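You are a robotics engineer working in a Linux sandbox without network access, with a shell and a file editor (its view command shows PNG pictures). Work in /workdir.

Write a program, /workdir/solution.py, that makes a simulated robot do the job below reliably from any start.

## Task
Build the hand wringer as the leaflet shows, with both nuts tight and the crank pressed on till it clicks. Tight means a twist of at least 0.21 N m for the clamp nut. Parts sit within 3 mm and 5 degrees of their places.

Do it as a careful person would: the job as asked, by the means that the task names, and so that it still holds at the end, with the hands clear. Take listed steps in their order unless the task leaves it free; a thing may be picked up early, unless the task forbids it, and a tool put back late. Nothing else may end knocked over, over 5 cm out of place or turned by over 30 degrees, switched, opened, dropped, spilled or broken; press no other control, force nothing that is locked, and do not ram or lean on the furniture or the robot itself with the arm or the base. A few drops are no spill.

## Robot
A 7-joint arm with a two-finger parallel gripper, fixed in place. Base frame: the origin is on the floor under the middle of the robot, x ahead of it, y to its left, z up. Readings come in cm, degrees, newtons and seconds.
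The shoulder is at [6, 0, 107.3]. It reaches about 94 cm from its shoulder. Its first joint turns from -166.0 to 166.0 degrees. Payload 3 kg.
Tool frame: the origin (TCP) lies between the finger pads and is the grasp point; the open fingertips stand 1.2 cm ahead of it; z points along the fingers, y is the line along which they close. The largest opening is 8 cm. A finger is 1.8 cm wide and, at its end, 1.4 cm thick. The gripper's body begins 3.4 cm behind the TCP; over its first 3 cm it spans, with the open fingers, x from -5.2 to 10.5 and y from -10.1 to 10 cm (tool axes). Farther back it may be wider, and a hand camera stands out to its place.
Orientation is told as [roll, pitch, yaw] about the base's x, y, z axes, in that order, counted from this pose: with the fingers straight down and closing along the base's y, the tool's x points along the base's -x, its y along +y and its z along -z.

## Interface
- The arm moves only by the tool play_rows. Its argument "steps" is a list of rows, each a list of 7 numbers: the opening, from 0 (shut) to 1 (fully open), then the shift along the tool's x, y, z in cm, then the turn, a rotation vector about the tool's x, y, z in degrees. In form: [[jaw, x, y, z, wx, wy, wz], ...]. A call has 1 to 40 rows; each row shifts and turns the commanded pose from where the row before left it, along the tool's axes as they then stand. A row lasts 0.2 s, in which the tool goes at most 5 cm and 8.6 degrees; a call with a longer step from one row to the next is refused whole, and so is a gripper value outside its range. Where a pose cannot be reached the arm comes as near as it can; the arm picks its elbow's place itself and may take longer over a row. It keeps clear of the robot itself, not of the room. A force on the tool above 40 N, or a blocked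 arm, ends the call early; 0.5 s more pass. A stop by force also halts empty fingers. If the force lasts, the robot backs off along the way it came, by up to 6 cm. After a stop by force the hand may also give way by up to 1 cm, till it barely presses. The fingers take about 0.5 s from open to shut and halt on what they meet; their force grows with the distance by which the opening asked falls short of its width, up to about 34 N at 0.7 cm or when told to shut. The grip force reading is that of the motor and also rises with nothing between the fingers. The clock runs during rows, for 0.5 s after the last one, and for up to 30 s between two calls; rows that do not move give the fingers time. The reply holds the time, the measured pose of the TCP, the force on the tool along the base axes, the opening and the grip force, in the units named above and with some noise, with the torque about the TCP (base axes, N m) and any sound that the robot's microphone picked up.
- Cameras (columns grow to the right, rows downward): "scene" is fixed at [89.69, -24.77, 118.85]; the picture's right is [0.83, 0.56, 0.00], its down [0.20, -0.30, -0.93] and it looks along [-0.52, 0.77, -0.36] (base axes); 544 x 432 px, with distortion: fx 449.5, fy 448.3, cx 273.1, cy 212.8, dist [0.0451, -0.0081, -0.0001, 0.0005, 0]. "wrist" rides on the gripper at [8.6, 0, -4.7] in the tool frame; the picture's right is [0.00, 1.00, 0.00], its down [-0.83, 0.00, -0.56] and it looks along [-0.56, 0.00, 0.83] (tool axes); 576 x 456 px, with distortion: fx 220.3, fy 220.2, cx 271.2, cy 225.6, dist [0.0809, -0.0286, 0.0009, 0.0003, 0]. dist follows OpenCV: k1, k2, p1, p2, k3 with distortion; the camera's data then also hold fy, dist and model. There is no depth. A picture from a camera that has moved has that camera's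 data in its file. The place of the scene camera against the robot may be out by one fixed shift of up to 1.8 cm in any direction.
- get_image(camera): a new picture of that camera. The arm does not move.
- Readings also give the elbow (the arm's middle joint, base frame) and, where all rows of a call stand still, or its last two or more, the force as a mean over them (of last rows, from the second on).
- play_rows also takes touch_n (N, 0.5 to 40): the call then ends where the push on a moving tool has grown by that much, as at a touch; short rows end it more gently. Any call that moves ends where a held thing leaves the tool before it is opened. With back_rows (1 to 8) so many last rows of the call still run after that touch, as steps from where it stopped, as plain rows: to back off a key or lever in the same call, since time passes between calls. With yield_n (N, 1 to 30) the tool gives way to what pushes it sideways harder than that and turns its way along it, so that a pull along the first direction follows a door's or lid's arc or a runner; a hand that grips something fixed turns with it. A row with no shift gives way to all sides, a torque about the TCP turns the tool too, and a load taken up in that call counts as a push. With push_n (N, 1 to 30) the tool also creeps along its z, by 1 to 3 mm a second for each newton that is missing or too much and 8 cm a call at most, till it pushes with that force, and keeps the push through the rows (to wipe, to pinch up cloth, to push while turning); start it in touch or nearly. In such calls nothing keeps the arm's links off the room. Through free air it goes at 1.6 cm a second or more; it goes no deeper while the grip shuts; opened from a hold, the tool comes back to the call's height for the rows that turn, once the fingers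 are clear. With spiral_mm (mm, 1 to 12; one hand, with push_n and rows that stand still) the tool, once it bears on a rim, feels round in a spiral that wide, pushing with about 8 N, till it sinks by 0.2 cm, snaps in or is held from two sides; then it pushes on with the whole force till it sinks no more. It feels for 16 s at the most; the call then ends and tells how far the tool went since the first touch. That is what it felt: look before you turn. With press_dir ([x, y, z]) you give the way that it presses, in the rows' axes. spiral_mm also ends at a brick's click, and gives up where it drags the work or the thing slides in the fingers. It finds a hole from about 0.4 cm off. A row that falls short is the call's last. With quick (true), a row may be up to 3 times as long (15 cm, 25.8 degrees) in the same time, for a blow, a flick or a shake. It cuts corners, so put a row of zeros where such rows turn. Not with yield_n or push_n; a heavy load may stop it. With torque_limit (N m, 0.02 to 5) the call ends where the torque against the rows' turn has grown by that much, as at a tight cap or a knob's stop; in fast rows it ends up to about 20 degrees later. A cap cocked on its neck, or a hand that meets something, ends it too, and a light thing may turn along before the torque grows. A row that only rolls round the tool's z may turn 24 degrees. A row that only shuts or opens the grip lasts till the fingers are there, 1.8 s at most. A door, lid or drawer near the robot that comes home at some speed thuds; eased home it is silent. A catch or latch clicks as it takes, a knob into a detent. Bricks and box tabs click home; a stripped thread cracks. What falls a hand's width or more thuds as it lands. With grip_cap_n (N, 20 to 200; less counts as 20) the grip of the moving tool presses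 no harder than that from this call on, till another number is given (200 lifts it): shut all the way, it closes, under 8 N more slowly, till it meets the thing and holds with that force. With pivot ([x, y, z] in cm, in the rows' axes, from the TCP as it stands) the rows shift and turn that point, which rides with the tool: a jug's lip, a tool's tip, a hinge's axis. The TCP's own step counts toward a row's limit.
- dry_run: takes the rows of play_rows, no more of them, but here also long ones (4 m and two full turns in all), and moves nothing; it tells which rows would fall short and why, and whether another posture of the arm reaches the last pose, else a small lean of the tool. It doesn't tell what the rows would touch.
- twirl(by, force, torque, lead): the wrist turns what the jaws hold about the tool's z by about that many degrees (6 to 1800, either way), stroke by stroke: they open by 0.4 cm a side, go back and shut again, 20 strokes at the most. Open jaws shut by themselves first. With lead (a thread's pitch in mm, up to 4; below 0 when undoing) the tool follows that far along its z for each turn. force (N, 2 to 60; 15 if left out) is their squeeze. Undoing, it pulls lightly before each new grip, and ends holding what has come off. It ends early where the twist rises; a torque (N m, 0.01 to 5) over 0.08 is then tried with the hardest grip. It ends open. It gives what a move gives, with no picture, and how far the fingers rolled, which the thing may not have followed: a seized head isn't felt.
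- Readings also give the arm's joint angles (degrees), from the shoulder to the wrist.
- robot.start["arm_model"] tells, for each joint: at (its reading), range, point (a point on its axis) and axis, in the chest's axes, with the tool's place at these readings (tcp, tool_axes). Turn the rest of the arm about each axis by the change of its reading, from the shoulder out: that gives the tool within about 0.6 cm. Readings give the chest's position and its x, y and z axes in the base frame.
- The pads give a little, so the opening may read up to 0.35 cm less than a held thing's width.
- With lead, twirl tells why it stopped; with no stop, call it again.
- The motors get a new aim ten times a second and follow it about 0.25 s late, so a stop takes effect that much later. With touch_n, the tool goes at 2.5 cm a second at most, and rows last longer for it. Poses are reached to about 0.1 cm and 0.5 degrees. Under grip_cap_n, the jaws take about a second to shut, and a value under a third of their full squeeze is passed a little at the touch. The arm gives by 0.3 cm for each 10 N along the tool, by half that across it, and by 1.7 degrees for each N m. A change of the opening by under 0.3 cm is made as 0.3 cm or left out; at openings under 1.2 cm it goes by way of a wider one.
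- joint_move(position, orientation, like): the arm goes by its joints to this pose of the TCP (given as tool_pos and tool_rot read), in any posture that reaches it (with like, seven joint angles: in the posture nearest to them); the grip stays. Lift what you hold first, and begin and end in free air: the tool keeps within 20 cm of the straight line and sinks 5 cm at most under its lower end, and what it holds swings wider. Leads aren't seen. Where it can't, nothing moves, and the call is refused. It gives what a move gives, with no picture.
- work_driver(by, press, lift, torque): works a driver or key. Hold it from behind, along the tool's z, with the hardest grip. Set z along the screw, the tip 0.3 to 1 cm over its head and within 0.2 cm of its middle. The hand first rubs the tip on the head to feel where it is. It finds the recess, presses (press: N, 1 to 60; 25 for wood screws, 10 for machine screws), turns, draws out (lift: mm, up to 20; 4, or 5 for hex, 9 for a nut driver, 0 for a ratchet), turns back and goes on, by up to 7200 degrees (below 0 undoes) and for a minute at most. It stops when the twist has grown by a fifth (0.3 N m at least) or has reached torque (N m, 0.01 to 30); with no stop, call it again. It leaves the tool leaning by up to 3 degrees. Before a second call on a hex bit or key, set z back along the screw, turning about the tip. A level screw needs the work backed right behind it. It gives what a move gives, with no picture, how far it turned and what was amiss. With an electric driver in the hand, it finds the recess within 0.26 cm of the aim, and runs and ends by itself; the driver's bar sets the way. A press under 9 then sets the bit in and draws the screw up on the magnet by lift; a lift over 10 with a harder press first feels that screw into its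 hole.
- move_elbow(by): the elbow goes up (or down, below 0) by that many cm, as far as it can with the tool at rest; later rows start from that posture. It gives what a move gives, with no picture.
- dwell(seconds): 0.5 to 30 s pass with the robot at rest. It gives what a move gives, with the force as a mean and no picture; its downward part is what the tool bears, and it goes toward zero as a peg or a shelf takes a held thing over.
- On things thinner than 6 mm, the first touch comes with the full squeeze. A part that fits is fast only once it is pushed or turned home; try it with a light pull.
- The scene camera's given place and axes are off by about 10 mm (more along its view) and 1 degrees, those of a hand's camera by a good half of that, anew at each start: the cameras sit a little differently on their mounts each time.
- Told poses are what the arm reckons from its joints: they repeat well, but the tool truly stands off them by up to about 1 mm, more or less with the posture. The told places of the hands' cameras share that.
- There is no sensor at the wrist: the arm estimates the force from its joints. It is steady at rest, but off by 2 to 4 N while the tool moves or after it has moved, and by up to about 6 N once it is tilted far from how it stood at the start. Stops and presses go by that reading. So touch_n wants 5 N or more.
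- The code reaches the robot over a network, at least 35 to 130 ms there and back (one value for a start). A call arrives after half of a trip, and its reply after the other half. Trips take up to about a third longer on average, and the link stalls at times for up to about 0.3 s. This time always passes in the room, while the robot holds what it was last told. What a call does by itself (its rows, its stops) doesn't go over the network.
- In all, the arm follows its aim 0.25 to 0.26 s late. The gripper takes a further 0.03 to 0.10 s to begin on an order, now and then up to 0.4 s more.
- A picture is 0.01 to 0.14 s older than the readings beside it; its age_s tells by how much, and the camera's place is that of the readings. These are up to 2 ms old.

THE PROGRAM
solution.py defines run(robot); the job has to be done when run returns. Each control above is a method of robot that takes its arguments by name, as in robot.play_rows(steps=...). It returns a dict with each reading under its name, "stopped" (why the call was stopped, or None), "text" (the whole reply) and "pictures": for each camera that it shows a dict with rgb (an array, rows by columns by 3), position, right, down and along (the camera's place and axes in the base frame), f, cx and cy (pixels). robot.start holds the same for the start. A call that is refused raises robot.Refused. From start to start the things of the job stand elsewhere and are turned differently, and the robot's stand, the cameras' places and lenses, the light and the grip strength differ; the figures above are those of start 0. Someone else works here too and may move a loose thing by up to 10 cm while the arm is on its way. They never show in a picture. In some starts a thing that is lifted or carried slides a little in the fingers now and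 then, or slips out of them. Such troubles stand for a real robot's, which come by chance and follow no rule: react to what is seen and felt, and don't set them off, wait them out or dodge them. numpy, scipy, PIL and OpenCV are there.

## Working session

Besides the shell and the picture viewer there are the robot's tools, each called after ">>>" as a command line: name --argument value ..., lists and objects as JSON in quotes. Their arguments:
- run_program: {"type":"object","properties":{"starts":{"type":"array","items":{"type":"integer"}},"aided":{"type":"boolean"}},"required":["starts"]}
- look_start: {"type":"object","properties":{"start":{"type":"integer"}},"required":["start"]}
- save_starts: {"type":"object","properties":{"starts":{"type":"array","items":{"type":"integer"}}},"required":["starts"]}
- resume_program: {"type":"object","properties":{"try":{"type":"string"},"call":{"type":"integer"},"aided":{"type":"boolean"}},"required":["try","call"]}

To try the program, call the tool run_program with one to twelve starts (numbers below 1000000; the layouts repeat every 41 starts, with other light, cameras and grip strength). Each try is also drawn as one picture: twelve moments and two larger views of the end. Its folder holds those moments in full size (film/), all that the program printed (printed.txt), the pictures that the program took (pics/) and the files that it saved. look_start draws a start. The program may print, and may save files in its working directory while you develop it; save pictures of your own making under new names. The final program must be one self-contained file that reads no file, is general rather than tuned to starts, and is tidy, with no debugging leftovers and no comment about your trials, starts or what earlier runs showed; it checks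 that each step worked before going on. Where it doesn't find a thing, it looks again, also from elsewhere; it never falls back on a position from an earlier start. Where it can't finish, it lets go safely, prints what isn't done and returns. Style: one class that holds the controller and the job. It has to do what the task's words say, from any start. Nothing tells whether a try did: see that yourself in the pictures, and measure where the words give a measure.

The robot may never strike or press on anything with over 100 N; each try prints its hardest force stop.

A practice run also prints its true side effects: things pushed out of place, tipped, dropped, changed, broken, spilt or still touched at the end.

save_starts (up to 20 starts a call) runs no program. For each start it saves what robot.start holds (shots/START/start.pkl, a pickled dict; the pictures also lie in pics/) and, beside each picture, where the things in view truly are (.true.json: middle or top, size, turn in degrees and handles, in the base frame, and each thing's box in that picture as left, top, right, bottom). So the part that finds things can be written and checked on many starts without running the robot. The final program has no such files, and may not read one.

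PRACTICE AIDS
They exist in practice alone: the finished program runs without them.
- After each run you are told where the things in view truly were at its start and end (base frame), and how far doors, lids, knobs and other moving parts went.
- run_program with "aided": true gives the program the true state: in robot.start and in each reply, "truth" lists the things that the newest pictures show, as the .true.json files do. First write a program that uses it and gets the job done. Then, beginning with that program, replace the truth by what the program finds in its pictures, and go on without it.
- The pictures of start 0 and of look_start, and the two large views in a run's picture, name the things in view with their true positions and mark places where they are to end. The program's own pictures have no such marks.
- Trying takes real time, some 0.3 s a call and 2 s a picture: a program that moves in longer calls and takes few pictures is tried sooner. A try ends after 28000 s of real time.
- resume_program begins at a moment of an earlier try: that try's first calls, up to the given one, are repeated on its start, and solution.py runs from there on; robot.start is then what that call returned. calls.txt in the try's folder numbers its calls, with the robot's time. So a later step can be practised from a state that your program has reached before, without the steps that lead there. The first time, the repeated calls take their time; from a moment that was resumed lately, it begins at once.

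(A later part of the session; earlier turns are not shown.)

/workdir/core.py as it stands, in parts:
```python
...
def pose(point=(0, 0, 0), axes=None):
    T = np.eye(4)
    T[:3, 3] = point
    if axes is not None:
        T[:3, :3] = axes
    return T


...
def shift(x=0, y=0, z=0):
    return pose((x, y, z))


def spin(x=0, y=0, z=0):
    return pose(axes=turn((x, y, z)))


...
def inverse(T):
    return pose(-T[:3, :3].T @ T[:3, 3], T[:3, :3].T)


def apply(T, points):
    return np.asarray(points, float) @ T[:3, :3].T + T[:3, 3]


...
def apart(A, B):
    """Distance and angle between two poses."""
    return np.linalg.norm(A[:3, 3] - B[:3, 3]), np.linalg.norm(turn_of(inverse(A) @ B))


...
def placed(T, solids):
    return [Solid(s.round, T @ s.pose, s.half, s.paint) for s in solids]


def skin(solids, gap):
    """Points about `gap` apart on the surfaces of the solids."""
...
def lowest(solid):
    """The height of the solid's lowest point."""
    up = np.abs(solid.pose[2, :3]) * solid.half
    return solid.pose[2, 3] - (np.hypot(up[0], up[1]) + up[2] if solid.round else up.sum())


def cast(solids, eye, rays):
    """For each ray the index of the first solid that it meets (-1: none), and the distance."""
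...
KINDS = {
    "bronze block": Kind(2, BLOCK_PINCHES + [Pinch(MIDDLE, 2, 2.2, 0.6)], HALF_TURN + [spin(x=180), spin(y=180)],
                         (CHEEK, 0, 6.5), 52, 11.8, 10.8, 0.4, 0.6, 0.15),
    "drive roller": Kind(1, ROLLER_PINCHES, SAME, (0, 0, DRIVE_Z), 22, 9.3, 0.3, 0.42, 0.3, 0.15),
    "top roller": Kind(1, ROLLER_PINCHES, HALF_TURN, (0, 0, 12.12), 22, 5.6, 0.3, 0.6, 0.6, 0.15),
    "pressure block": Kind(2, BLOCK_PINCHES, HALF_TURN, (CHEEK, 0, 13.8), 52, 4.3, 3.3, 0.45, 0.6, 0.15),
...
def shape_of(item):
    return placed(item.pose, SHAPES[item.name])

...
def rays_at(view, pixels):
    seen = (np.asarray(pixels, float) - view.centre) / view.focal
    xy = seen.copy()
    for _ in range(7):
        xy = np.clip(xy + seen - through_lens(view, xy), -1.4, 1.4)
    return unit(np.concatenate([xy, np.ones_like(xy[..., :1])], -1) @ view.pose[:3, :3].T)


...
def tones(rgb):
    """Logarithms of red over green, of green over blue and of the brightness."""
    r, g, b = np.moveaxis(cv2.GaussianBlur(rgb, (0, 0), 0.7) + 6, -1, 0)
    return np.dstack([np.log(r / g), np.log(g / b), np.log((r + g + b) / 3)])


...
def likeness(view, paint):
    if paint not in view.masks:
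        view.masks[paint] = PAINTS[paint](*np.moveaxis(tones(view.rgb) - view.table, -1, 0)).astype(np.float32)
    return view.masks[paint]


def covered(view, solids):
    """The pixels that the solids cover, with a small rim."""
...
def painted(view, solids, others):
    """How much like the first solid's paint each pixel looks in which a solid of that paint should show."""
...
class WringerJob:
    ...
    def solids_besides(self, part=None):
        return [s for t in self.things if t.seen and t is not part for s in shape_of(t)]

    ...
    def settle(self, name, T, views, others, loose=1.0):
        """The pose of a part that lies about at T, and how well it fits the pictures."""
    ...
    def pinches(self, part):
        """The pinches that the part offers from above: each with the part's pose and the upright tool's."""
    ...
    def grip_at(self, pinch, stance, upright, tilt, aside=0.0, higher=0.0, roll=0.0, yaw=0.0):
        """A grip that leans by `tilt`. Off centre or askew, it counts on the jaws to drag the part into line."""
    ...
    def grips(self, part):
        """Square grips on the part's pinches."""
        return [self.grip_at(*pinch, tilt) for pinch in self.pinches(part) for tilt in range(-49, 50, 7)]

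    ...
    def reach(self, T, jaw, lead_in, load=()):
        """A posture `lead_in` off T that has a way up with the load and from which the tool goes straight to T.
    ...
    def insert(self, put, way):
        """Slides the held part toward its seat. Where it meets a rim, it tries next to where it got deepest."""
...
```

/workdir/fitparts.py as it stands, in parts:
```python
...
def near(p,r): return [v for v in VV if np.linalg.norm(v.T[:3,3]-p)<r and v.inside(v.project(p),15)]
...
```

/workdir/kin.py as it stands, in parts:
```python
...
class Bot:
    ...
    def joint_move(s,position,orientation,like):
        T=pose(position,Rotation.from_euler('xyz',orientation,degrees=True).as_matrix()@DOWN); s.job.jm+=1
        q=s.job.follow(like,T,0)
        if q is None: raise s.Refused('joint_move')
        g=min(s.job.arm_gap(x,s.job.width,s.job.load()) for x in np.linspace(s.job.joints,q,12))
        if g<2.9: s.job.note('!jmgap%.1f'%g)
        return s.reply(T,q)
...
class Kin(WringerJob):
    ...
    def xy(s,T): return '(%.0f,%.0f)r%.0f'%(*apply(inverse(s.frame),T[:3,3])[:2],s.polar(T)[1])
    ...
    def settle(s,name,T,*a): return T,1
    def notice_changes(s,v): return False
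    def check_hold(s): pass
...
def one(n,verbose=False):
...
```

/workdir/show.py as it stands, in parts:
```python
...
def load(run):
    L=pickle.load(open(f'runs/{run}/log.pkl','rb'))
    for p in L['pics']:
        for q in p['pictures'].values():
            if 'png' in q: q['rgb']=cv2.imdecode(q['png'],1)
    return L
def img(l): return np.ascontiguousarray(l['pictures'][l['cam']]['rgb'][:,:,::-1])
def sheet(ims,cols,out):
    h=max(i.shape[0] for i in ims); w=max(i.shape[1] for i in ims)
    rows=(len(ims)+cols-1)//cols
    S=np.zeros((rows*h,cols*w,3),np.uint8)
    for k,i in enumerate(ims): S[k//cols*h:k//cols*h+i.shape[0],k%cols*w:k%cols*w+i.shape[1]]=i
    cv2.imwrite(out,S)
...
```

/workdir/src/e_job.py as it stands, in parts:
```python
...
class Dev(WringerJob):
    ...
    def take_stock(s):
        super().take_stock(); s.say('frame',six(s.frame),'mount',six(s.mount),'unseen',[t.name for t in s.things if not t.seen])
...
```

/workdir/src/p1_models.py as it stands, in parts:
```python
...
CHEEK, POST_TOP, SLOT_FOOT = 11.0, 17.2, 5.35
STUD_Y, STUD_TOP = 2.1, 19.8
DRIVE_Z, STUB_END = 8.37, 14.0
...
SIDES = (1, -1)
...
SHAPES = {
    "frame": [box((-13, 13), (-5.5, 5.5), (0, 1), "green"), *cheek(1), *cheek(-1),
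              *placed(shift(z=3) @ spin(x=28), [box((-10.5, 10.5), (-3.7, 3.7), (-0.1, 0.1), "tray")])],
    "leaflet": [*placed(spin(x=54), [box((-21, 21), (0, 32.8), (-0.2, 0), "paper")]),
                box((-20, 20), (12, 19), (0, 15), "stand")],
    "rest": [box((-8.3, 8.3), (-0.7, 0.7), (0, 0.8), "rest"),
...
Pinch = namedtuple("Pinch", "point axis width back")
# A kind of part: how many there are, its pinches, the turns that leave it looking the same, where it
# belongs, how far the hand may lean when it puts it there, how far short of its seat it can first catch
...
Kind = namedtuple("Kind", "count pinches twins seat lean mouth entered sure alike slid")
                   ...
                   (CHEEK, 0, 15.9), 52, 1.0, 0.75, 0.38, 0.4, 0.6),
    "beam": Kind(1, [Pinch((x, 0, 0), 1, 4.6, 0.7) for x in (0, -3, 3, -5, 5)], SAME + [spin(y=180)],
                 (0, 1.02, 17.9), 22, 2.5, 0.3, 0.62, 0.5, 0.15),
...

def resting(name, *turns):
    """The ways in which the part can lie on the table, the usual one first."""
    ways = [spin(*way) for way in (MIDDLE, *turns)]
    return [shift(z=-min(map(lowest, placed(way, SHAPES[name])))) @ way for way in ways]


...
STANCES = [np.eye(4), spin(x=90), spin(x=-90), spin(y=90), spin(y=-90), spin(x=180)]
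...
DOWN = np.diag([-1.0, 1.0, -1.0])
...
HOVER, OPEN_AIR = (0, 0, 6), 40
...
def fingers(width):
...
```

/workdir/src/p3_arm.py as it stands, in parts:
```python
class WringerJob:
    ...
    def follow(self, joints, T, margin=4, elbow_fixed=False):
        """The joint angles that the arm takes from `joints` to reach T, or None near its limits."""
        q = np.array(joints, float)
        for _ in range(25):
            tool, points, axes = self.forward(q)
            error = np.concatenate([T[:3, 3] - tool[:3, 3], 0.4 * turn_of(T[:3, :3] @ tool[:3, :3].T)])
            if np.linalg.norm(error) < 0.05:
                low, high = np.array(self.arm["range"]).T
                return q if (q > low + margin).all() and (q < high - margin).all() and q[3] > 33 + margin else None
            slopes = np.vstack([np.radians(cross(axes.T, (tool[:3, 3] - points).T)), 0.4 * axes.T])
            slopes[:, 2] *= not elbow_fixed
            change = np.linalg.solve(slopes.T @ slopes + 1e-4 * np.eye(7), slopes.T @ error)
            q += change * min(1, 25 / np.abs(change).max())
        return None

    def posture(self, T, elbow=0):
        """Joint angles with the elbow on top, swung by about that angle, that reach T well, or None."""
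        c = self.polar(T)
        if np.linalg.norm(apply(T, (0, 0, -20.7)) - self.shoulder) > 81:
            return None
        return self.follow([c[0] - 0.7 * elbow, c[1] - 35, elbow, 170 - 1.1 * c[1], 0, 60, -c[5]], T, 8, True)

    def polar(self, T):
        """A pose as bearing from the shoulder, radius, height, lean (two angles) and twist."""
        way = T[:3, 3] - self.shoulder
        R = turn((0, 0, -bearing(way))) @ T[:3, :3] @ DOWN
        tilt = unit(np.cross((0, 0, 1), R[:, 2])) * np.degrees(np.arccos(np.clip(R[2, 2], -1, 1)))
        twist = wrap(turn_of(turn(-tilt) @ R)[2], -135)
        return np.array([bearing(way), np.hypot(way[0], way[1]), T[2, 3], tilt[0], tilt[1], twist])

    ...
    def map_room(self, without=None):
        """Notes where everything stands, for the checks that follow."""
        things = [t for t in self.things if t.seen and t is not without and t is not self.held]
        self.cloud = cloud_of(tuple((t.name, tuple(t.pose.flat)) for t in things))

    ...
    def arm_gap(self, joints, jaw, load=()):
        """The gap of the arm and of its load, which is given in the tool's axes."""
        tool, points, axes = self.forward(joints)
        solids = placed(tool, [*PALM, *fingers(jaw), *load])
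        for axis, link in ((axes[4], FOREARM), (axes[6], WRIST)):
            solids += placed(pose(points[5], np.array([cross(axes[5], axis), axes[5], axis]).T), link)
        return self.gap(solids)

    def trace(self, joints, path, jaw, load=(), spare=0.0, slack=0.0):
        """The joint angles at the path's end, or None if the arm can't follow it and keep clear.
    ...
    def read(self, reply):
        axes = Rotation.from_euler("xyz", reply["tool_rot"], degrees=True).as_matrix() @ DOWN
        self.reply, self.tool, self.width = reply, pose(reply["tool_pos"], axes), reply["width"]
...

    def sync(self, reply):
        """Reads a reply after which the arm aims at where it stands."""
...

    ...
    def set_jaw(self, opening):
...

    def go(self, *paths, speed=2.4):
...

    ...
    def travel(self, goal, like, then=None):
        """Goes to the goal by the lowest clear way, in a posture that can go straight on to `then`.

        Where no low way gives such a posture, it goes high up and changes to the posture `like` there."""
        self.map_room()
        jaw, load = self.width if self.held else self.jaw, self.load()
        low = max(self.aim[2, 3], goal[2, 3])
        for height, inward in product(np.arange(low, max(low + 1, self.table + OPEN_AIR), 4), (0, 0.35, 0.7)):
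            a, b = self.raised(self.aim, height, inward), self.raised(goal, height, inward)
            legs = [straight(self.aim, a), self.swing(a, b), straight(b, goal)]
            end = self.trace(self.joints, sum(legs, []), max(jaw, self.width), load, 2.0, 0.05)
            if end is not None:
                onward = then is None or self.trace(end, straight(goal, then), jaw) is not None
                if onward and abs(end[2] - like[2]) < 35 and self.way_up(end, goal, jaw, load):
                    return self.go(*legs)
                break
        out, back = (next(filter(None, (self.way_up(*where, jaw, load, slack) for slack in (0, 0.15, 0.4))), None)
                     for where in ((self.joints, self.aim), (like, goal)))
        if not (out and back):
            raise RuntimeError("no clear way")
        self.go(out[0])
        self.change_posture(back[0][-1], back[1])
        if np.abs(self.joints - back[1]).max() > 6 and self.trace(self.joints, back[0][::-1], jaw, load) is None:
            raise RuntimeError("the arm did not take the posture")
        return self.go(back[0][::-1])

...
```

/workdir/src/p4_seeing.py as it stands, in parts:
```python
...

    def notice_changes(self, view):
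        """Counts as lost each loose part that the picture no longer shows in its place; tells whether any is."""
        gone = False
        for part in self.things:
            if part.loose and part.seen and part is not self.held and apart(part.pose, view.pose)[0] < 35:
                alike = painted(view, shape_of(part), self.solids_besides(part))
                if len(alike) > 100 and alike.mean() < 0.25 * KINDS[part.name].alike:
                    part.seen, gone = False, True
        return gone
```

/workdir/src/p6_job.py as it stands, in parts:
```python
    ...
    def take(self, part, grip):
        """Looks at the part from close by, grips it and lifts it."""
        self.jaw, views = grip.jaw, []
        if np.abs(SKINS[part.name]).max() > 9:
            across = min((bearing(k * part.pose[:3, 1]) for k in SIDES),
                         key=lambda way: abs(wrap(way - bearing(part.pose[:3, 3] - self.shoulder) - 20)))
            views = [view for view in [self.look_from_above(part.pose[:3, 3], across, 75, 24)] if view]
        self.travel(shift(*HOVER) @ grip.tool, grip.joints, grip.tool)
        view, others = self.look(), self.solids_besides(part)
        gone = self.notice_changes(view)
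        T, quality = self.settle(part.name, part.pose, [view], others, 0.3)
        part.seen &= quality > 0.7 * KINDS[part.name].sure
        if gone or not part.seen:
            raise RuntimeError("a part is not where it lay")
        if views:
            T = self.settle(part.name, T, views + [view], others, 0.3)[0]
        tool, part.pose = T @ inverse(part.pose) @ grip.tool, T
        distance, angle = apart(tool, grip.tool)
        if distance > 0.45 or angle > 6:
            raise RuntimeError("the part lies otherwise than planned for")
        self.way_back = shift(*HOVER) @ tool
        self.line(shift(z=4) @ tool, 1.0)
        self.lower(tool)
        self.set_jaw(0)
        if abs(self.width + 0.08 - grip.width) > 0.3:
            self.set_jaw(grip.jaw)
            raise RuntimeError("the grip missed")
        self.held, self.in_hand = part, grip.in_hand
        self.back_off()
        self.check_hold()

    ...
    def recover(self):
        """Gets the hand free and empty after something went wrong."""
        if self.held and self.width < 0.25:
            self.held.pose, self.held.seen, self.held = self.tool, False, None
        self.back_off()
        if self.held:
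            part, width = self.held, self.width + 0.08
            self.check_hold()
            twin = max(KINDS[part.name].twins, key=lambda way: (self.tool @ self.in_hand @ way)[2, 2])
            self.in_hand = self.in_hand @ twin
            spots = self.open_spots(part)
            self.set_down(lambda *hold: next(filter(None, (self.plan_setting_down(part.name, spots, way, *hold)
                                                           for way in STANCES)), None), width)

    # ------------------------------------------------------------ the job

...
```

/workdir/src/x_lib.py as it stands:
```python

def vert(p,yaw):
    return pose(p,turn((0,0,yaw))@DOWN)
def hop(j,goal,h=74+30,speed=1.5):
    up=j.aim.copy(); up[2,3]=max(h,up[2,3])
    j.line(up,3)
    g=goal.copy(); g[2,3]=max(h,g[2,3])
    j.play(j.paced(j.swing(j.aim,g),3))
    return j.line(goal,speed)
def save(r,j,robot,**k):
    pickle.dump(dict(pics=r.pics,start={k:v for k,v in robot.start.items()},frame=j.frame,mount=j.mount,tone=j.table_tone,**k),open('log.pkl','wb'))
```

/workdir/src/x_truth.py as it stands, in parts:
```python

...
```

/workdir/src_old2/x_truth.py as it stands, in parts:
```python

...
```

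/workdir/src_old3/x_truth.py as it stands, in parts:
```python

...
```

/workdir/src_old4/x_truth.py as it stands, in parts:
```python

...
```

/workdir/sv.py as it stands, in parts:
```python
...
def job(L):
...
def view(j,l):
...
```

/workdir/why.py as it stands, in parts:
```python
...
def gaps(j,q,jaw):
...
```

>>> run_program --starts '[31]' --aided true

```text
start 31: the program ran to its end; ended at 34 s after 17 calls; force stops 0; side effects: none; picture: runs/029_start31/film.png
truly, at the start (base frame, cm): drive roller middle [32.4, 45.9, 76.7], turned -135.0 degrees; top roller middle [27.2, 42.0, 76.7], turned -135.0 degrees; bronze block middle [45.9, 69.6, 75.1], turned 94.0 degrees; pressure block middle [20.4, 57.7, 75.4], turned -113.0 degrees; pressure spring middle [51.7, 28.3, 75.2], turned 97.0 degrees; bronze block middle [54.3, 24.8, 75.1], turned 25.0 degrees; pressure block middle [60.6, 55.3, 75.4], turned 60.0 degrees; pressure spring middle [56.7, 40.4, 75.2], turned -78.0 degrees; wringer beam middle [13.9, 81.9, 74.6], turned -70.0 degrees; clamp nut middle [42.0, 25.1, 74.8], turned 36.0 degrees; clamp nut middle [69.6, 42.7, 74.8], turned 43.0 degrees; wringer crank middle [26.0, 67.9, 75.0], turned 43.0 degrees
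truly, at the end (base frame, cm): drive roller middle [32.4, 45.9, 76.7], turned -135.0 degrees; top roller middle [27.2, 42.0, 76.7], turned -135.0 degrees; bronze block middle [45.9, 69.6, 75.1], turned 94.0 degrees; pressure block middle [20.4, 57.7, 75.4], turned -113.0 degrees; pressure spring middle [51.7, 28.3, 75.2], turned 97.0 degrees; bronze block middle [54.3, 24.8, 75.1], turned 25.0 degrees; pressure block middle [60.6, 55.3, 75.4], turned 60.0 degrees; pressure spring middle [56.7, 40.4, 75.2], turned -78.0 degrees; wringer beam middle [13.9, 81.9, 74.6], turned -70.0 degrees; clamp nut middle [42.0, 25.1, 74.8], turned 36.0 degrees; clamp nut middle [69.6, 42.7, 74.8], turned 43.0 degrees; wringer crank middle [26.0, 67.9, 75.0], turned 43.0 degrees
70 None [0.07 0.34] [18.9 21.4  1.3 84.1 -0.3 66.5  0.4] [19.1 21.3  1.1 84.4 -0.5 66.3  0.3] [-2.8, 0.0, 1.7]
74 None [0.08 0.35] [19.  30.5  1.4 70.3 -0.5 71.3  0.5] [19.1 30.4  1.3 70.4 -0.7 71.2  0.3] [-2.8, 0.3, 1.0]
76 None [0.05 0.14] [19.2 36.1  1.3 61.1 -0.8 74.9  0.2] [19.2 36.   1.3 61.4 -0.8 74.6  0.4] [-2.4, -0.1, 0.3]
77 None [0.1 0.1] [19.3 39.6  1.3 55.3 -0.9 77.2  0.2] [19.3 39.3  1.2 55.9 -0.8 76.8  0.3] [-2.3, 0.3, 1.2]
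78 None [0.06 0.14] [19.4 43.5  1.3 48.7 -0.9 79.9  0.2] [19.4 43.3  1.2 49.1 -0.9 79.6  0.3] [-1.1, 0.1, 0.6]
78.5 None [0.08 0.1 ] [19.4 45.8  1.3 44.6 -1.  81.6  0.2] [19.4 45.6  1.2 45.2 -0.9 81.2  0.3] [-1.7, -0.1, 1.4]
79 None [0.12 0.1 ] [19.5 49.1  1.3 38.8 -1.  84.   0.2] [19.5 49.1  1.3 39.1 -1.  83.9  0.3] [-0.7, 0.2, 1.2]
79.5 None [0.1 0.1] [19.6 56.   1.4 26.6 -1.1 89.4  0.2] [19.7 56.   1.2 26.6 -1.  89.3  0.2] [0.1, -0.1, 1.2]
  #11 play_rows {'steps': 1} t 16.3 p [80.62, 27.22, 111.91] [0.0, -7.9, 20.1] F [-0.2, 0.2, 0.4] M [-0.02, -0.06, 0.0] w 8.0 0.1 q [20, 58, 1, 24, -1, 91, 0] out of reach, approached as far as the arm can: row 1 (row 1: the arm is stretched; short by 0.6 cm and 0.0 degrees) 
80 None [0.59 0.14] [19.7 57.5  1.3 24.  -1.1 90.6  0.1] None [-0.2, 0.2, 0.4]
  #12 play_rows {'steps': 2} t 17.1 p [80.61, 27.19, 111.96] [0.0, -8.0, 20.1] F [-0.9, -0.2, 0.9] M [-0.03, -0.03, -0.02] w 8.0 0.0 q [20, 58, 1, 24, -1, 91, 0] out of reach, approached as far as the arm can: row 1 (row 1: the arm is stretched; short by 0.6 cm and 0.0 degrees) 
80.5 None [1.1 0.1] [19.7 57.7  1.3 23.6 -1.1 90.7  0.1] None [-0.9, -0.2, 0.9]
  #13 play_rows {'steps': 4} t 18.3 p [80.67, 27.24, 111.85] [0.0, -8.1, 20.1] F [-0.9, 0.1, 1.1] M [0.0, -0.02, -0.01] w 8.0 0.1 q [20, 56, 1, 26, -1, 90, 0] out of reach, approached as far as the arm can: row 2 (row 2: the arm is stretched; short by 0.8 cm and 0.0 degrees) 
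81 the arm fell short [1.53 0.14] [19.7 56.5  1.3 25.9 -1.1 89.5  0.1] None [-0.9, 0.1, 1.1]
jm [-17.   49.6  60.   71.1 -45.3  71.9  19.7] [-16.8  49.7  59.8  70.8 -45.1  72.2  19.7] [0.05 0.22] [-1.9, 0.7, 1.9]
jm [ 59.   60.9 -75.   65.7  61.5  80.4 -23. ] [ 58.2  58.3 -70.8  66.   57.   78.4 -22. ] [0.04 0.23] [-0.9, -0.8, -0.2]
jm [-17.   65.7  80.   60.9 -67.9  84.3  22.7] [-16.2  63.1  75.7  61.  -63.8  82.5  22. ] [0.06 0.32] [0.4, 0.9, -0.2]
```

```bash
cd /workdir && python3 - <<'EOF'
p='src/p3_arm.py'; s=open(p).read()
s=s.replace("q[3] > 33 + margin","q[3] > 28 + margin").replace("60, -c[5]], T, 8, True)","60, -c[5]], T, 6, True)")
open(p,'w').write(s)
p='src/p1_models.py'; s=open(p).read()
s=s.replace("for x in (0, -3, 3, -5, 5)]","for x in (0, -3, 3, -5, 5, -7.5, 7.5)]")
open(p,'w').write(s)
EOF
./mk.sh x_lib.py x_truth.py e_job.py && cat > why3.py <<'EOF'
from why import *
j=Kin(31); j.take_stock(); part=max((t for t in j.things if t.name=='bronze block'),key=lambda t:j.polar(t.pose)[1]); j.map_room()
pins=list(j.pinches(part)); top=apply(part.pose,skin(SHAPES[part.name][:1],.5))[:,2].max()
lo,hi=np.array((-60,-2.5,0,-25,-45,-90)),np.array((60,2.5,.7,25,45,90))
def ev(p,x):
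    g=j.grip_at(*p,*x[:5]); tips=[lowest(s) for s in placed(g.tool,fingers(round(g.span,1))) if s.paint=='pad']
    q=j.posture(g.tool,x[5])
    if q is None or g.span>7.3: return -9,
    G=gaps(j,q,g.span+.7); G[1]+=1
    return min(G.min(),3*(top-.6-max(tips))+.5),G.round(1),q.round(),round(max(tips)-74,2),round(g.cost,1)
rng=np.random.default_rng(int(sys.argv[1])); R=[]
for k in range(8000):
    p=pins[k%len(pins)]; x=rng.uniform(lo,hi); R.append((ev(p,x)[0],p,x))
R.sort(key=lambda r:-r[0])
for v,p,x in R[:8]:
    v0=v
    for k in range(250):
        y=np.clip(x+rng.normal(size=6)*(hi-lo)*.06*(1-k/270),lo,hi); w=ev(p,y)[0]
        if w>v: v,x=w,y
    print('%.2f -> %.2f'%(v0,v),x.round(1),p[0].axis,*ev(p,x)[1:])
EOF
python3 why3.py 0 & python3 why3.py 1 > /tmp/o2; wait; cat /tmp/o2
```

```text
-0.59 -> -0.45 [ 41.5  -1.3   0.1   7.5 -39.5  27.3] 1 [-0.4  1.2  1.9  1.3] [40. 79. 27. 46. 17. 62. 87.] 1.46 18.9
-0.65 -> -0.51 [-33.9  -1.6   0.6   9.1  39.7  22.5] 0 [-0.5  1.3 -0.2  2.4] [  44.   80.   23.   42.   15.   56. -108.] 1.72 19.7
-0.72 -> -0.21 [ 23.7  -0.1   0.3 -17.3 -13.7 -45.8] 0 [-0.2  1.3  3.  -0.2] [  86.   83.  -46.   46.   19.   58. -135.] 1.83 13.0
-0.73 -> -0.44 [ 41.8  -1.3   0.4   6.6 -39.9  45.1] 1 [-0.4  1.2  1.6  0.5] [32. 84. 45. 48. -4. 60. 92.] 1.31 19.5
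-0.80 -> 0.03 [ 34.1   0.6   0.1  12.2  45.  -44.6] 0 [0.  1.3 3.  1.4] [ 82.  87. -45.  34.  10.  68. -63.] 1.75 18.2
-0.93 -> -0.56 [-31.9   0.5   0.7  -0.6 -43.3 -17.8] 1 [-0.6  1.6 -0.2  0.7] [  62.   76.  -18.   46.   55.   66. -106.] 0.89 15.2
-0.95 -> -0.43 [ 41.2  -1.3   0.2   6.9 -39.6 -63.7] 1 [-0.4  1.2  2.2  2.9] [ 74.  90. -64.  44. 110.  88.  75.] 1.36 18.9
-1.07 -> -0.47 [ 31.5  -2.2   0.4  -5.  -23.5 -66.4] 0 [-0.5  1.2  3.  -0.5] [ 102.   92.  -66.   64.   65.   39. -160.] 1.05 16.3
-0.38 -> -0.08 [ 27.   -2.    0.4   4.2  40.3 -60.6] 0 [-0.1  1.1 -0.   0.5] [ 73.  89. -61.  37.  90.  85.  72.] 1.18 17.8
-0.65 -> -0.19 [-30.3   2.    0.2  -5.4  43.8  55.4] 0 [-0.2  1.1 -0.   2.7] [ 33.  87.  55.  43. -28.  68. -82.] 1.14 18.0
-0.65 -> 0.03 [-28.6   1.8   0.6  -3.3  40.1  64. ] 0 [0.  1.1 0.  2.9] [ 32.  91.  64.  40. -40.  71. -83.] 1.29 17.5
-0.72 -> -0.40 [ 31.9  -1.    0.5   3.4 -43.3  49. ] 1 [-0.4  1.1 -0.4  2.7] [ 33.  85.  49.  45. -20.  62.  97.] 0.9 17.0
-0.77 -> -0.27 [-25.4  -0.3   0.1  16.   12.7  30.1] 0 [-0.2  1.3 -0.3  2.4] [  43.   83.   30.   36.   -0.   64. -127.] 1.8 12.3
-0.82 -> -0.01 [-34.8  -1.8   0.2  -9.2  45.  -54.3] 0 [-0.   0.6  3.   1.9] [ 87.  89. -54.  37.  21.  70. 112.] 1.73 20.5
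-0.84 -> -0.68 [-33.6  -0.7   0.6 -10.1  22.   53.9] 1 [-0.7  1.2  0.5  1.2] [ 19.  83.  54.  74. -68.  23.  14.] 1.57 15.3
-0.87 -> -0.23 [ 26.8  -1.6   0.3   3.5  40.6 -58.1] 0 [-0.2  1.1 -0.2  0.3] [ 72.  89. -58.  36.  88.  84.  73.] 0.98 16.6
```

```bash
cd /workdir && cat show.py | head -30; cat > gonetest.py <<'EOF'
from sv import *
import collections
S=collections.defaultdict(list)
for run in sys.argv[1:]:
    L=load(run); j=job(L)
    for l in L['pics']:
        if 'take' not in l['name'][-3:] and not any('take'==x for x in l['name'][-2:]): continue
        v=view(j,l); j.things=l['things']; j.held=None
        if l['held']: continue
        for p in j.things:
            if p.loose and p.seen and apart(p.pose,v.pose)[0]<35:
                a=painted(v,shape_of(p),j.solids_besides(p))
                if len(a)>100:
                    S[p.name].append(a.mean())
                    if a.mean()<.4*KINDS[p.name].alike: print(run,l['n'],p.name,len(a),'%.2f'%a.mean(),'d %.0f'%apart(p.pose,v.pose)[0],'q %.2f'%j.settle(p.name,p.pose,[v],j.solids_besides(p),.3)[1])
for k,v in S.items(): print(k,len(v),np.percentile(v,[0,5,25,50]).round(2))
EOF
python3 gonetest.py 028_start2 028_start5 028_start7 028_start8 028_start9 028_start10 027_start3
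```

```text
import pickle,cv2,numpy as np,sys
def load(run):
    L=pickle.load(open(f'runs/{run}/log.pkl','rb'))
    for p in L['pics']:
        for q in p['pictures'].values():
            if 'png' in q: q['rgb']=cv2.imdecode(q['png'],1)
    return L
def img(l): return np.ascontiguousarray(l['pictures'][l['cam']]['rgb'][:,:,::-1])
def sheet(ims,cols,out):
    h=max(i.shape[0] for i in ims); w=max(i.shape[1] for i in ims)
    rows=(len(ims)+cols-1)//cols
    S=np.zeros((rows*h,cols*w,3),np.uint8)
    for k,i in enumerate(ims): S[k//cols*h:k//cols*h+i.shape[0],k%cols*w:k%cols*w+i.shape[1]]=i
    cv2.imwrite(out,S)
def crop(im,x0,y0,x1,y1,z): return cv2.resize(im[y0:y1,x0:x1],None,fx=z,fy=z,interpolation=cv2.INTER_CUBIC)
028_start2 14 drive roller 16666 0.03 d 14 q 0.40
028_start2 20 drive roller 16681 0.04 d 14 q 0.41
028_start2 26 drive roller 16735 0.03 d 14 q 0.48
028_start2 32 drive roller 16446 0.05 d 14 q 0.38
028_start2 38 drive roller 16503 0.06 d 14 q 0.44
028_start2 44 drive roller 16487 0.06 d 14 q 0.43
028_start2 50 drive roller 16355 0.10 d 14 q 0.57
028_start5 118 pressure block 1302 0.00 d 13 q 0.00
bronze block 20 [0.9  0.96 0.98 0.99]
drive roller 23 [0.03 0.03 0.08 0.51]
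top roller 33 [0.93 0.95 0.97 0.98]
crank 21 [0.84 0.96 0.99 1.  ]
pressure block 21 [0.   0.64 0.95 0.98]
spring 24 [0.64 0.7  0.83 0.93]
beam 14 [0.88 0.91 0.97 1.  ]
nut 30 [0.64 0.69 0.88 0.96]
```

```bash
cd /workdir && cat > /tmp/t.py <<'EOF'
import sys; sys.path.insert(0,'/workdir')
from sv import *
ims=[]
for run in ['028_start2','028_start5','028_start7','028_start8','028_start9','028_start10','027_start3']:
    L=load(run); j=job(L); k=0
    for l in L['pics']:
        if not l.get('things') or l['cam']!='wrist': continue
        v=view(j,l); j.things=l['things']; j.held=None
        p=[t for t in j.things if t.name=='drive roller']
        if not p or not p[0].seen or l['held']=='drive roller': continue
        p=p[0]
        v.masks['cream']=tones(v.rgb)-v.table
        own=[s for s in shape_of(p) if s.paint=='cream']; near=covered(v,own); px=np.argwhere(near)[:,::-1]
        if len(px)<2000: continue
        first=cast(own+j.solids_besides(p)+v.hand,v.pose[:3,3],rays_at(v,px))[0]; m=np.zeros(near.shape,np.uint8); m[near]=first==0; m=cv2.erode(m,np.ones((5,5)))>0
        if m.sum()<2500: continue
        t=v.masks.pop('cream')[m]; k+=1
        if k<5: print(run,l['n'],l['name'][-2],m.sum(),'tone',np.median(t,0).round(3),'g',np.percentile(t[:,1]+.5*t[:,0],[10,50,90]).round(3),'like %.2f'%likeness(v,'cream')[m].mean(),'rgb',np.median(v.rgb[m],0))
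        if k==1 and len(ims)<4: ims.append(img(l))
sheet(ims,4,'/tmp/a.png')
EOF
python3 /tmp/t.py
```

```text
028_start2 14 take 16152 tone [-0.008  0.014 -0.031] g [-0.017  0.01   0.061] like 0.03 rgb [201. 186. 160.]
028_start2 20 take 16169 tone [-0.008  0.015 -0.004] g [-0.019  0.011  0.062] like 0.04 rgb [206. 192. 164.]
028_start2 26 take 16221 tone [-0.008  0.015  0.05 ] g [-0.018  0.01   0.061] like 0.03 rgb [218. 203. 174.]
028_start2 32 take 15936 tone [-0.009  0.014  0.013] g [-0.02   0.009  0.059] like 0.05 rgb [210. 195. 167.]
028_start5 17 take 14530 tone [-0.016 -0.016  0.065] g [-0.053 -0.024  0.062] like 0.40 rgb [218. 213. 197.]
028_start5 22 check_hold 14396 tone [-0.015 -0.015  0.045] g [-0.052 -0.023  0.065] like 0.38 rgb [214. 208. 193.]
028_start5 24 check_hold 2678 tone [-0.017 -0.007  0.005] g [-0.07  -0.016  0.147] like 0.42 rgb [206. 201. 185.]
028_start5 36 confirm 2686 tone [-0.017 -0.006  0.069] g [-0.071 -0.015  0.146] like 0.42 rgb [220. 215. 197.]
028_start7 30 views_round 3322 tone [-0.026 -0.045  0.101] g [-0.074 -0.058  0.037] like 0.69 rgb [228. 225. 217.]
028_start7 32 take 22644 tone [-0.021 -0.027  0.07 ] g [-0.061 -0.038  0.015] like 0.58 rgb [223. 219. 207.]
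028_start7 37 check_hold 22444 tone [-0.021 -0.027  0.016] g [-0.061 -0.038  0.015] like 0.57 rgb [211. 207. 196.]
028_start7 52 take 2517 tone [-0.026 -0.048  0.151] g [-0.076 -0.062 -0.018] like 0.82 rgb [240. 237. 229.]
028_start8 15 take 11766 tone [-0.031 -0.053  0.09 ] g [-0.106 -0.069  0.042] like 0.63 rgb [208. 193. 166.]
028_start8 28 take 10435 tone [-0.031 -0.056  0.119] g [-0.123 -0.071  0.052] like 0.61 rgb [215. 198. 172.]
028_start8 33 check_hold 11111 tone [-0.031 -0.055  0.137] g [-0.123 -0.07   0.052] like 0.62 rgb [219. 202. 175.]
028_start8 34 check_hold 11142 tone [-0.03  -0.055  0.145] g [-0.123 -0.07   0.049] like 0.62 rgb [221. 204. 176.]
028_start9 44 check_hold 6934 tone [-0.023 -0.012 -0.008] g [-0.071 -0.023  0.057] like 0.44 rgb [177. 167. 137.]
028_start9 52 take 7510 tone [-0.018 -0.006  0.014] g [-0.079 -0.013  0.048] like 0.37 rgb [183. 170. 140.]
028_start9 57 check_hold 7632 tone [-0.017 -0.007 -0.013] g [-0.078 -0.014  0.05 ] like 0.38 rgb [178. 166. 136.]
028_start9 67 views_round 3128 tone [-0.04  -0.077  0.256] g [-0.126 -0.098  0.021] like 0.77 rgb [225. 216. 192.]
028_start10 22 check_hold 2755 tone [-0.017  0.02  -0.043] g [-0.096  0.011  0.164] like 0.39 rgb [187. 173. 145.]
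028_start10 28 confirm 2744 tone [-0.016  0.016  0.026] g [-0.097  0.009  0.161] like 0.39 rgb [200. 186. 156.]
028_start10 32 views_round 2543 tone [-0.038 -0.071  0.187] g [-0.114 -0.09   0.01 ] like 0.80 rgb [226. 215. 198.]
027_start3 22 check_hold 3261 tone [-0.022 -0.004  0.123] g [-0.12  -0.015  0.112] like 0.46 rgb [218. 213. 174.]
027_start3 30 confirm 3305 tone [-0.022 -0.008  0.103] g [-0.119 -0.018  0.113] like 0.47 rgb [213. 208. 171.]
027_start3 32 views_round 2655 tone [-0.042 -0.091  0.315] g [-0.167 -0.112  0.018] like 0.78 rgb [254. 254. 227.]
027_start3 34 take 3219 tone [-0.028 -0.056  0.101] g [-0.102 -0.07   0.002] like 0.73 rgb [209. 205. 177.]
```

```bash
cd /workdir && python3 - <<'EOF'
p='src/p1_models.py'; s=open(p).read()
a=s.index('# A kind of part'); b=s.index('def resting(')
s=s[:a]+'''Kind = namedtuple("Kind", [
    "count",
    "pinches",
    "twins",    # the turns that leave it looking the same
    "seat",     # where it belongs, in the frame's axes
    "lean",     # how far the hand may lean when it puts it there
    "mouth",    # how far short of its seat it can first catch on a rim
    "entered",  # how far short of its seat it counts as being in
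    "sure",     # the share of its outline that shows it for sure
    "alike",    # the share of its paint that does
    "slid"])    # the least slide in the fingers that a picture can tell

SAME, HALF_TURN = [np.eye(4)], [np.eye(4), spin(z=180)]
ROUND = [spin(z=angle) for angle in range(0, 360, 15)]
MIDDLE = (0, 0, 0)
BLOCK_PINCHES = [Pinch(MIDDLE, 0, 1.9, 0.8), Pinch(MIDDLE, 1, 3.0, 0.6)]
ROLLER_PINCHES = [Pinch((k * x, 0, 0), 1, 3.8, 0) for x in (1.8, 3.2, 4.6) for k in SIDES]
BEAM_PINCHES = [Pinch((x, 0, 0), 1, 4.6, 0.7) for x in (0, -3, 3, -5, 5, -7.5, 7.5)]
CRANK_PINCHES = [Pinch((5.1, 5.6, 0), 1, 2.0, 0), Pinch((1.93, 2.9, 0), 0, 0.5, 0.3),
                 Pinch((1.1, 0, 0), 0, 2.2, 0.3), Pinch((0.7, 0, 0), 1, 2.0, 0.3)]
KINDS = {
    "bronze block": Kind(2, BLOCK_PINCHES + [Pinch(MIDDLE, 2, 2.2, 0.6)], HALF_TURN + [spin(x=180), spin(y=180)],
                         (CHEEK, 0, 6.5), 52, 11.8, 10.8, 0.4, 0.6, 0.3),
    "drive roller": Kind(1, ROLLER_PINCHES, SAME, (0, 0, DRIVE_Z), 22, 9.3, 0.3, 0.42, 0.3, 0.2),
    "top roller": Kind(1, ROLLER_PINCHES, HALF_TURN, (0, 0, 12.12), 22, 5.6, 0.3, 0.6, 0.6, 0.2),
    "pressure block": Kind(2, BLOCK_PINCHES, HALF_TURN, (CHEEK, 0, 13.8), 52, 4.3, 3.3, 0.45, 0.6, 0.3),
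    "spring": Kind(2, [Pinch(MIDDLE, 0, 1.5, 0.8)], ROUND + [spin(x=180) @ way for way in ROUND],
                   (CHEEK, 0, 15.9), 52, 1.0, 0.75, 0.38, 0.4, 0.7),
    "beam": Kind(1, BEAM_PINCHES, SAME + [spin(y=180)], (0, 1.02, 17.9), 22, 2.5, 0.3, 0.62, 0.5, 0.2),
    "nut": Kind(2, [Pinch(MIDDLE, 0, 3.0, 0.7), Pinch(MIDDLE, 2, 1.6, 0.6)], ROUND,
                (CHEEK, STUD_Y, 19.3), 3, 1.3, 0.9, 0.48, 0.6, 0.3),
    "crank": Kind(1, CRANK_PINCHES, SAME, (12.3, 0, DRIVE_Z), 60, 1.7, 1.2, 0.62, 0.6, 0.15),
}


'''+s[b:]
open(p,'w').write(s)

p='src/p4_seeing.py'; s=open(p).read()
a=s.index('    def notice_changes')
s=s[:a]+'''    def notice_changes(self, view):
        """Counts as lost each loose part that the picture no longer shows in its place."""
        for part in self.things:
            if part.loose and part.seen and part is not self.held and apart(part.pose, view.pose)[0] < 35:
                kind, others = KINDS[part.name], self.solids_besides(part)
                alike = painted(view, shape_of(part), others)
                if len(alike) > 100 and alike.mean() < 0.25 * kind.alike:
                    part.seen = self.settle(part.name, part.pose, [view], others, 0.3)[1] > 0.6 * kind.sure
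'''
open(p,'w').write(s)

p='src/p6_job.py'; s=open(p).read()
s=s.replace("        gone = self.notice_changes(view)\n","        self.notice_changes(view)\n")
s=s.replace('''        part.seen &= quality > 0.7 * KINDS[part.name].sure
        if gone or not part.seen:
            raise RuntimeError("a part is not where it lay")
''','''        if not part.seen or quality < 0.7 * KINDS[part.name].sure or apart(T, part.pose)[0] > 0.8:
            part.seen = False
            raise RuntimeError("the part is not where it lay")
''')
s=s.replace('''            self.set_jaw(grip.jaw)
            raise RuntimeError("the grip missed")''','''            self.set_jaw(grip.jaw)
            part.seen = False
            raise RuntimeError("the grip missed")''')
s=s.replace('''for way in STANCES)), None), width)
''','''for way in STANCES)), None), width)
            part.seen = False
''')
open(p,'w').write(s)

p='src/p3_arm.py'; s=open(p).read()
a=s.index('        if np.abs(self.joints - back[1]).max() > 6')
s=s[:a]+'''        if self.trace(self.joints, back[0][::-1], jaw, load, slack=0.5) is None:
            raise RuntimeError("the arm did not take the posture")
        return self.go(back[0][::-1])

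    def change_posture(self, T, like):
        """Goes by the joints, by way of a high pose if the direct way is tight or refused."""
        if min(self.arm_gap(q, self.width, self.load()) for q in np.linspace(self.joints, like, 15)) > 2.9:
            with suppress(self.robot.Refused):
                return self.go_by_joints(T, like)
        high = shift(*self.shoulder[:2]) @ spin(z=self.polar(T)[0]) @ pose((48, 0, self.table + 55), DOWN)
        self.go_by_joints(high, self.posture(high))
        return self.go_by_joints(T, like)

    def go_by_joints(self, T, like):
        angles = Rotation.from_matrix(T[:3, :3] @ DOWN).as_euler("xyz", degrees=True)
        self.sync(self.robot.joint_move(position=T[:3, 3].tolist(), orientation=angles.tolist(), like=like.tolist()))
'''
open(p,'w').write(s)
EOF
./mk.sh x_lib.py x_truth.py e_job.py; cat > /tmp/t.py <<'EOF'
import sys; sys.path.insert(0,'/workdir')
from why import *
j=Kin(13); j.take_stock(); print(apply(inverse(j.frame),j.shoulder))
part=next(t for t in j.things if t.name=='drive roller')
for nm in ('drive roller','top roller'):
  part=next(t for t in j.things if t.name==nm); j.map_room(); print(nm,j.xy(part.pose))
  for g in sorted(j.grips(part),key=lambda g:g.cost)[:24:3]:
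    c=j.polar(g.tool); qs=[j.follow([c[0]-0.7*e,c[1]-35,e,170-1.1*c[1],0,60,-c[5]],g.tool,-20,True) for e in (0,)]
    print('cost %.1f'%g.cost,c.round(),[None if q is None else (q.round(),gaps(j,q,5.8).round(1)) for q in qs],bool(j.reach(g.tool,5.8,HOVER)),bool(j.reach(g.tool,5.8,HOVER,placed(g.in_hand,SHAPES[nm]))))
print(one(39))
EOF
python3 /tmp/t.py; python3 kin.py 13 24
```

```text
[  5.01 -49.02  33.31]
drive roller (5,-14)r35
cost 0.8 [ 4. 35. 77.  0.  0. 89.] [(array([  4.,  16.,   0., 162.,   0.,   2., -89.]), array([1.3, 0.1, 3. , 3. ]))] True True
cost 1.3 [ 6. 35. 77.  0.  0. 87.] [(array([  6.,  16.,   0., 162.,   0.,   2., -87.]), array([1.3, 0.1, 3. , 3. ]))] True True
cost 1.7 [ -5.  35.  77.   0.   0. -82.] [(array([ -5.,  16.,   0., 162.,   0.,   2.,  82.]), array([0.7, 0.1, 3. , 3. ]))] True True
cost 1.8 [ -7.  35.  77.   0.   0. 100.] [(array([  -7.,   16.,    0.,  161.,    0.,    3., -100.]), array([-0. ,  0.1,  3. ,  3. ]))] False False
cost 1.9 [-2. 35. 77.  7.  1. 95.] [(array([   5.,   16.,    0.,  158.,   50.,    9., -138.]), array([0.8, 0.1, 3. , 3. ]))] True True
cost 2.2 [  8.  35.  77.   0.   0. -95.] [(array([  8.,  16.,   0., 162.,   0.,   2.,  95.]), array([1.3, 0.1, 3. , 3. ]))] True True
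cost 2.3 [ 6. 35. 77.  7. -0. 87.] [(array([  14.,   16.,    0.,  158.,   56.,    8., -135.]), array([1. , 0.1, 3. , 3. ]))] True True
cost 2.3 [  4.  35.  77.   7.  -0. -91.] [(array([ 11.,  16.,   0., 158.,  54.,   9.,  44.]), array([1. , 0.1, 3. , 3. ]))] True True
top roller (5,-21)r28
cost 0.8 [ 4. 28. 77.  0.  0. 89.] [(array([  4.,  12.,   0., 173.,  -0.,  -5., -89.]), array([1.3, 0.1, 3. , 3. ]))] False False
cost 0.9 [-4. 29. 77.  0.  0. 97.] [(array([ -4.,  12.,   0., 173.,  -0.,  -5., -97.]), array([1.3, 0.1, 3. , 3. ]))] True True
cost 1.3 [ 6. 28. 77.  0.  0. 87.] [(array([  6.,  12.,   0., 173.,  -0.,  -5., -87.]), array([1.3, 0.1, 3. , 3. ]))] False False
cost 1.3 [  4.  28.  77.   0.   0. -91.] [(array([  4.,  12.,   0., 173.,  -0.,  -5.,  91.]), array([1.3, 0.1, 3. , 3. ]))] False False
cost 1.7 [ -6.  29.  77.   0.   0. -81.] [(array([ -6.,  13.,   0., 172.,  -0.,  -5.,  81.]), array([1.3, 0.1, 3. , 3. ]))] True True
cost 1.7 [ 9. 29. 77.  0.  0. 84.] [(array([  9.,  12.,   0., 173.,  -0.,  -5., -84.]), array([1.3, 0.1, 3. , 3. ]))] True True
cost 1.8 [ -9.  29.  77.   0.   0. 102.] [(array([  -9.,   13.,    0.,  172.,   -0.,   -4., -102.]), array([1.3, 0.1, 3. , 3. ]))] True True
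cost 1.8 [ 4. 28. 77. -7.  0. 89.] [(array([ -9.,  13.,   0., 164., -79.,   7., -23.]), array([1. , 0.1, 3. , 3. ]))] False False
39 ok    46s jm4 bro>(24,6)r78 ROUGH6.8 nut[l0 e-32]>(3,11)r74 nut[l7 e-31]>(9,10)r76 pre[l35 e-0] cra>(-23,-4)r56
13 ok    23s jm13 bro>(10,-8)r41 ROUGH6.8 top[l0 e-92] !jmgap2.8 spr[l0 e67] cra[l0 e-35]
24 ok    21s jm6 pre[l7 e63]>(-7,10)r75 dri[l0 e-67] spr[l0 e34] cra>(-26,2)r77
```

```bash
cd /workdir && cp -r src src_old5 && (nohup python3 kin.py > /tmp/k2.txt 2>&1 &)
```

```text
(no output)
```

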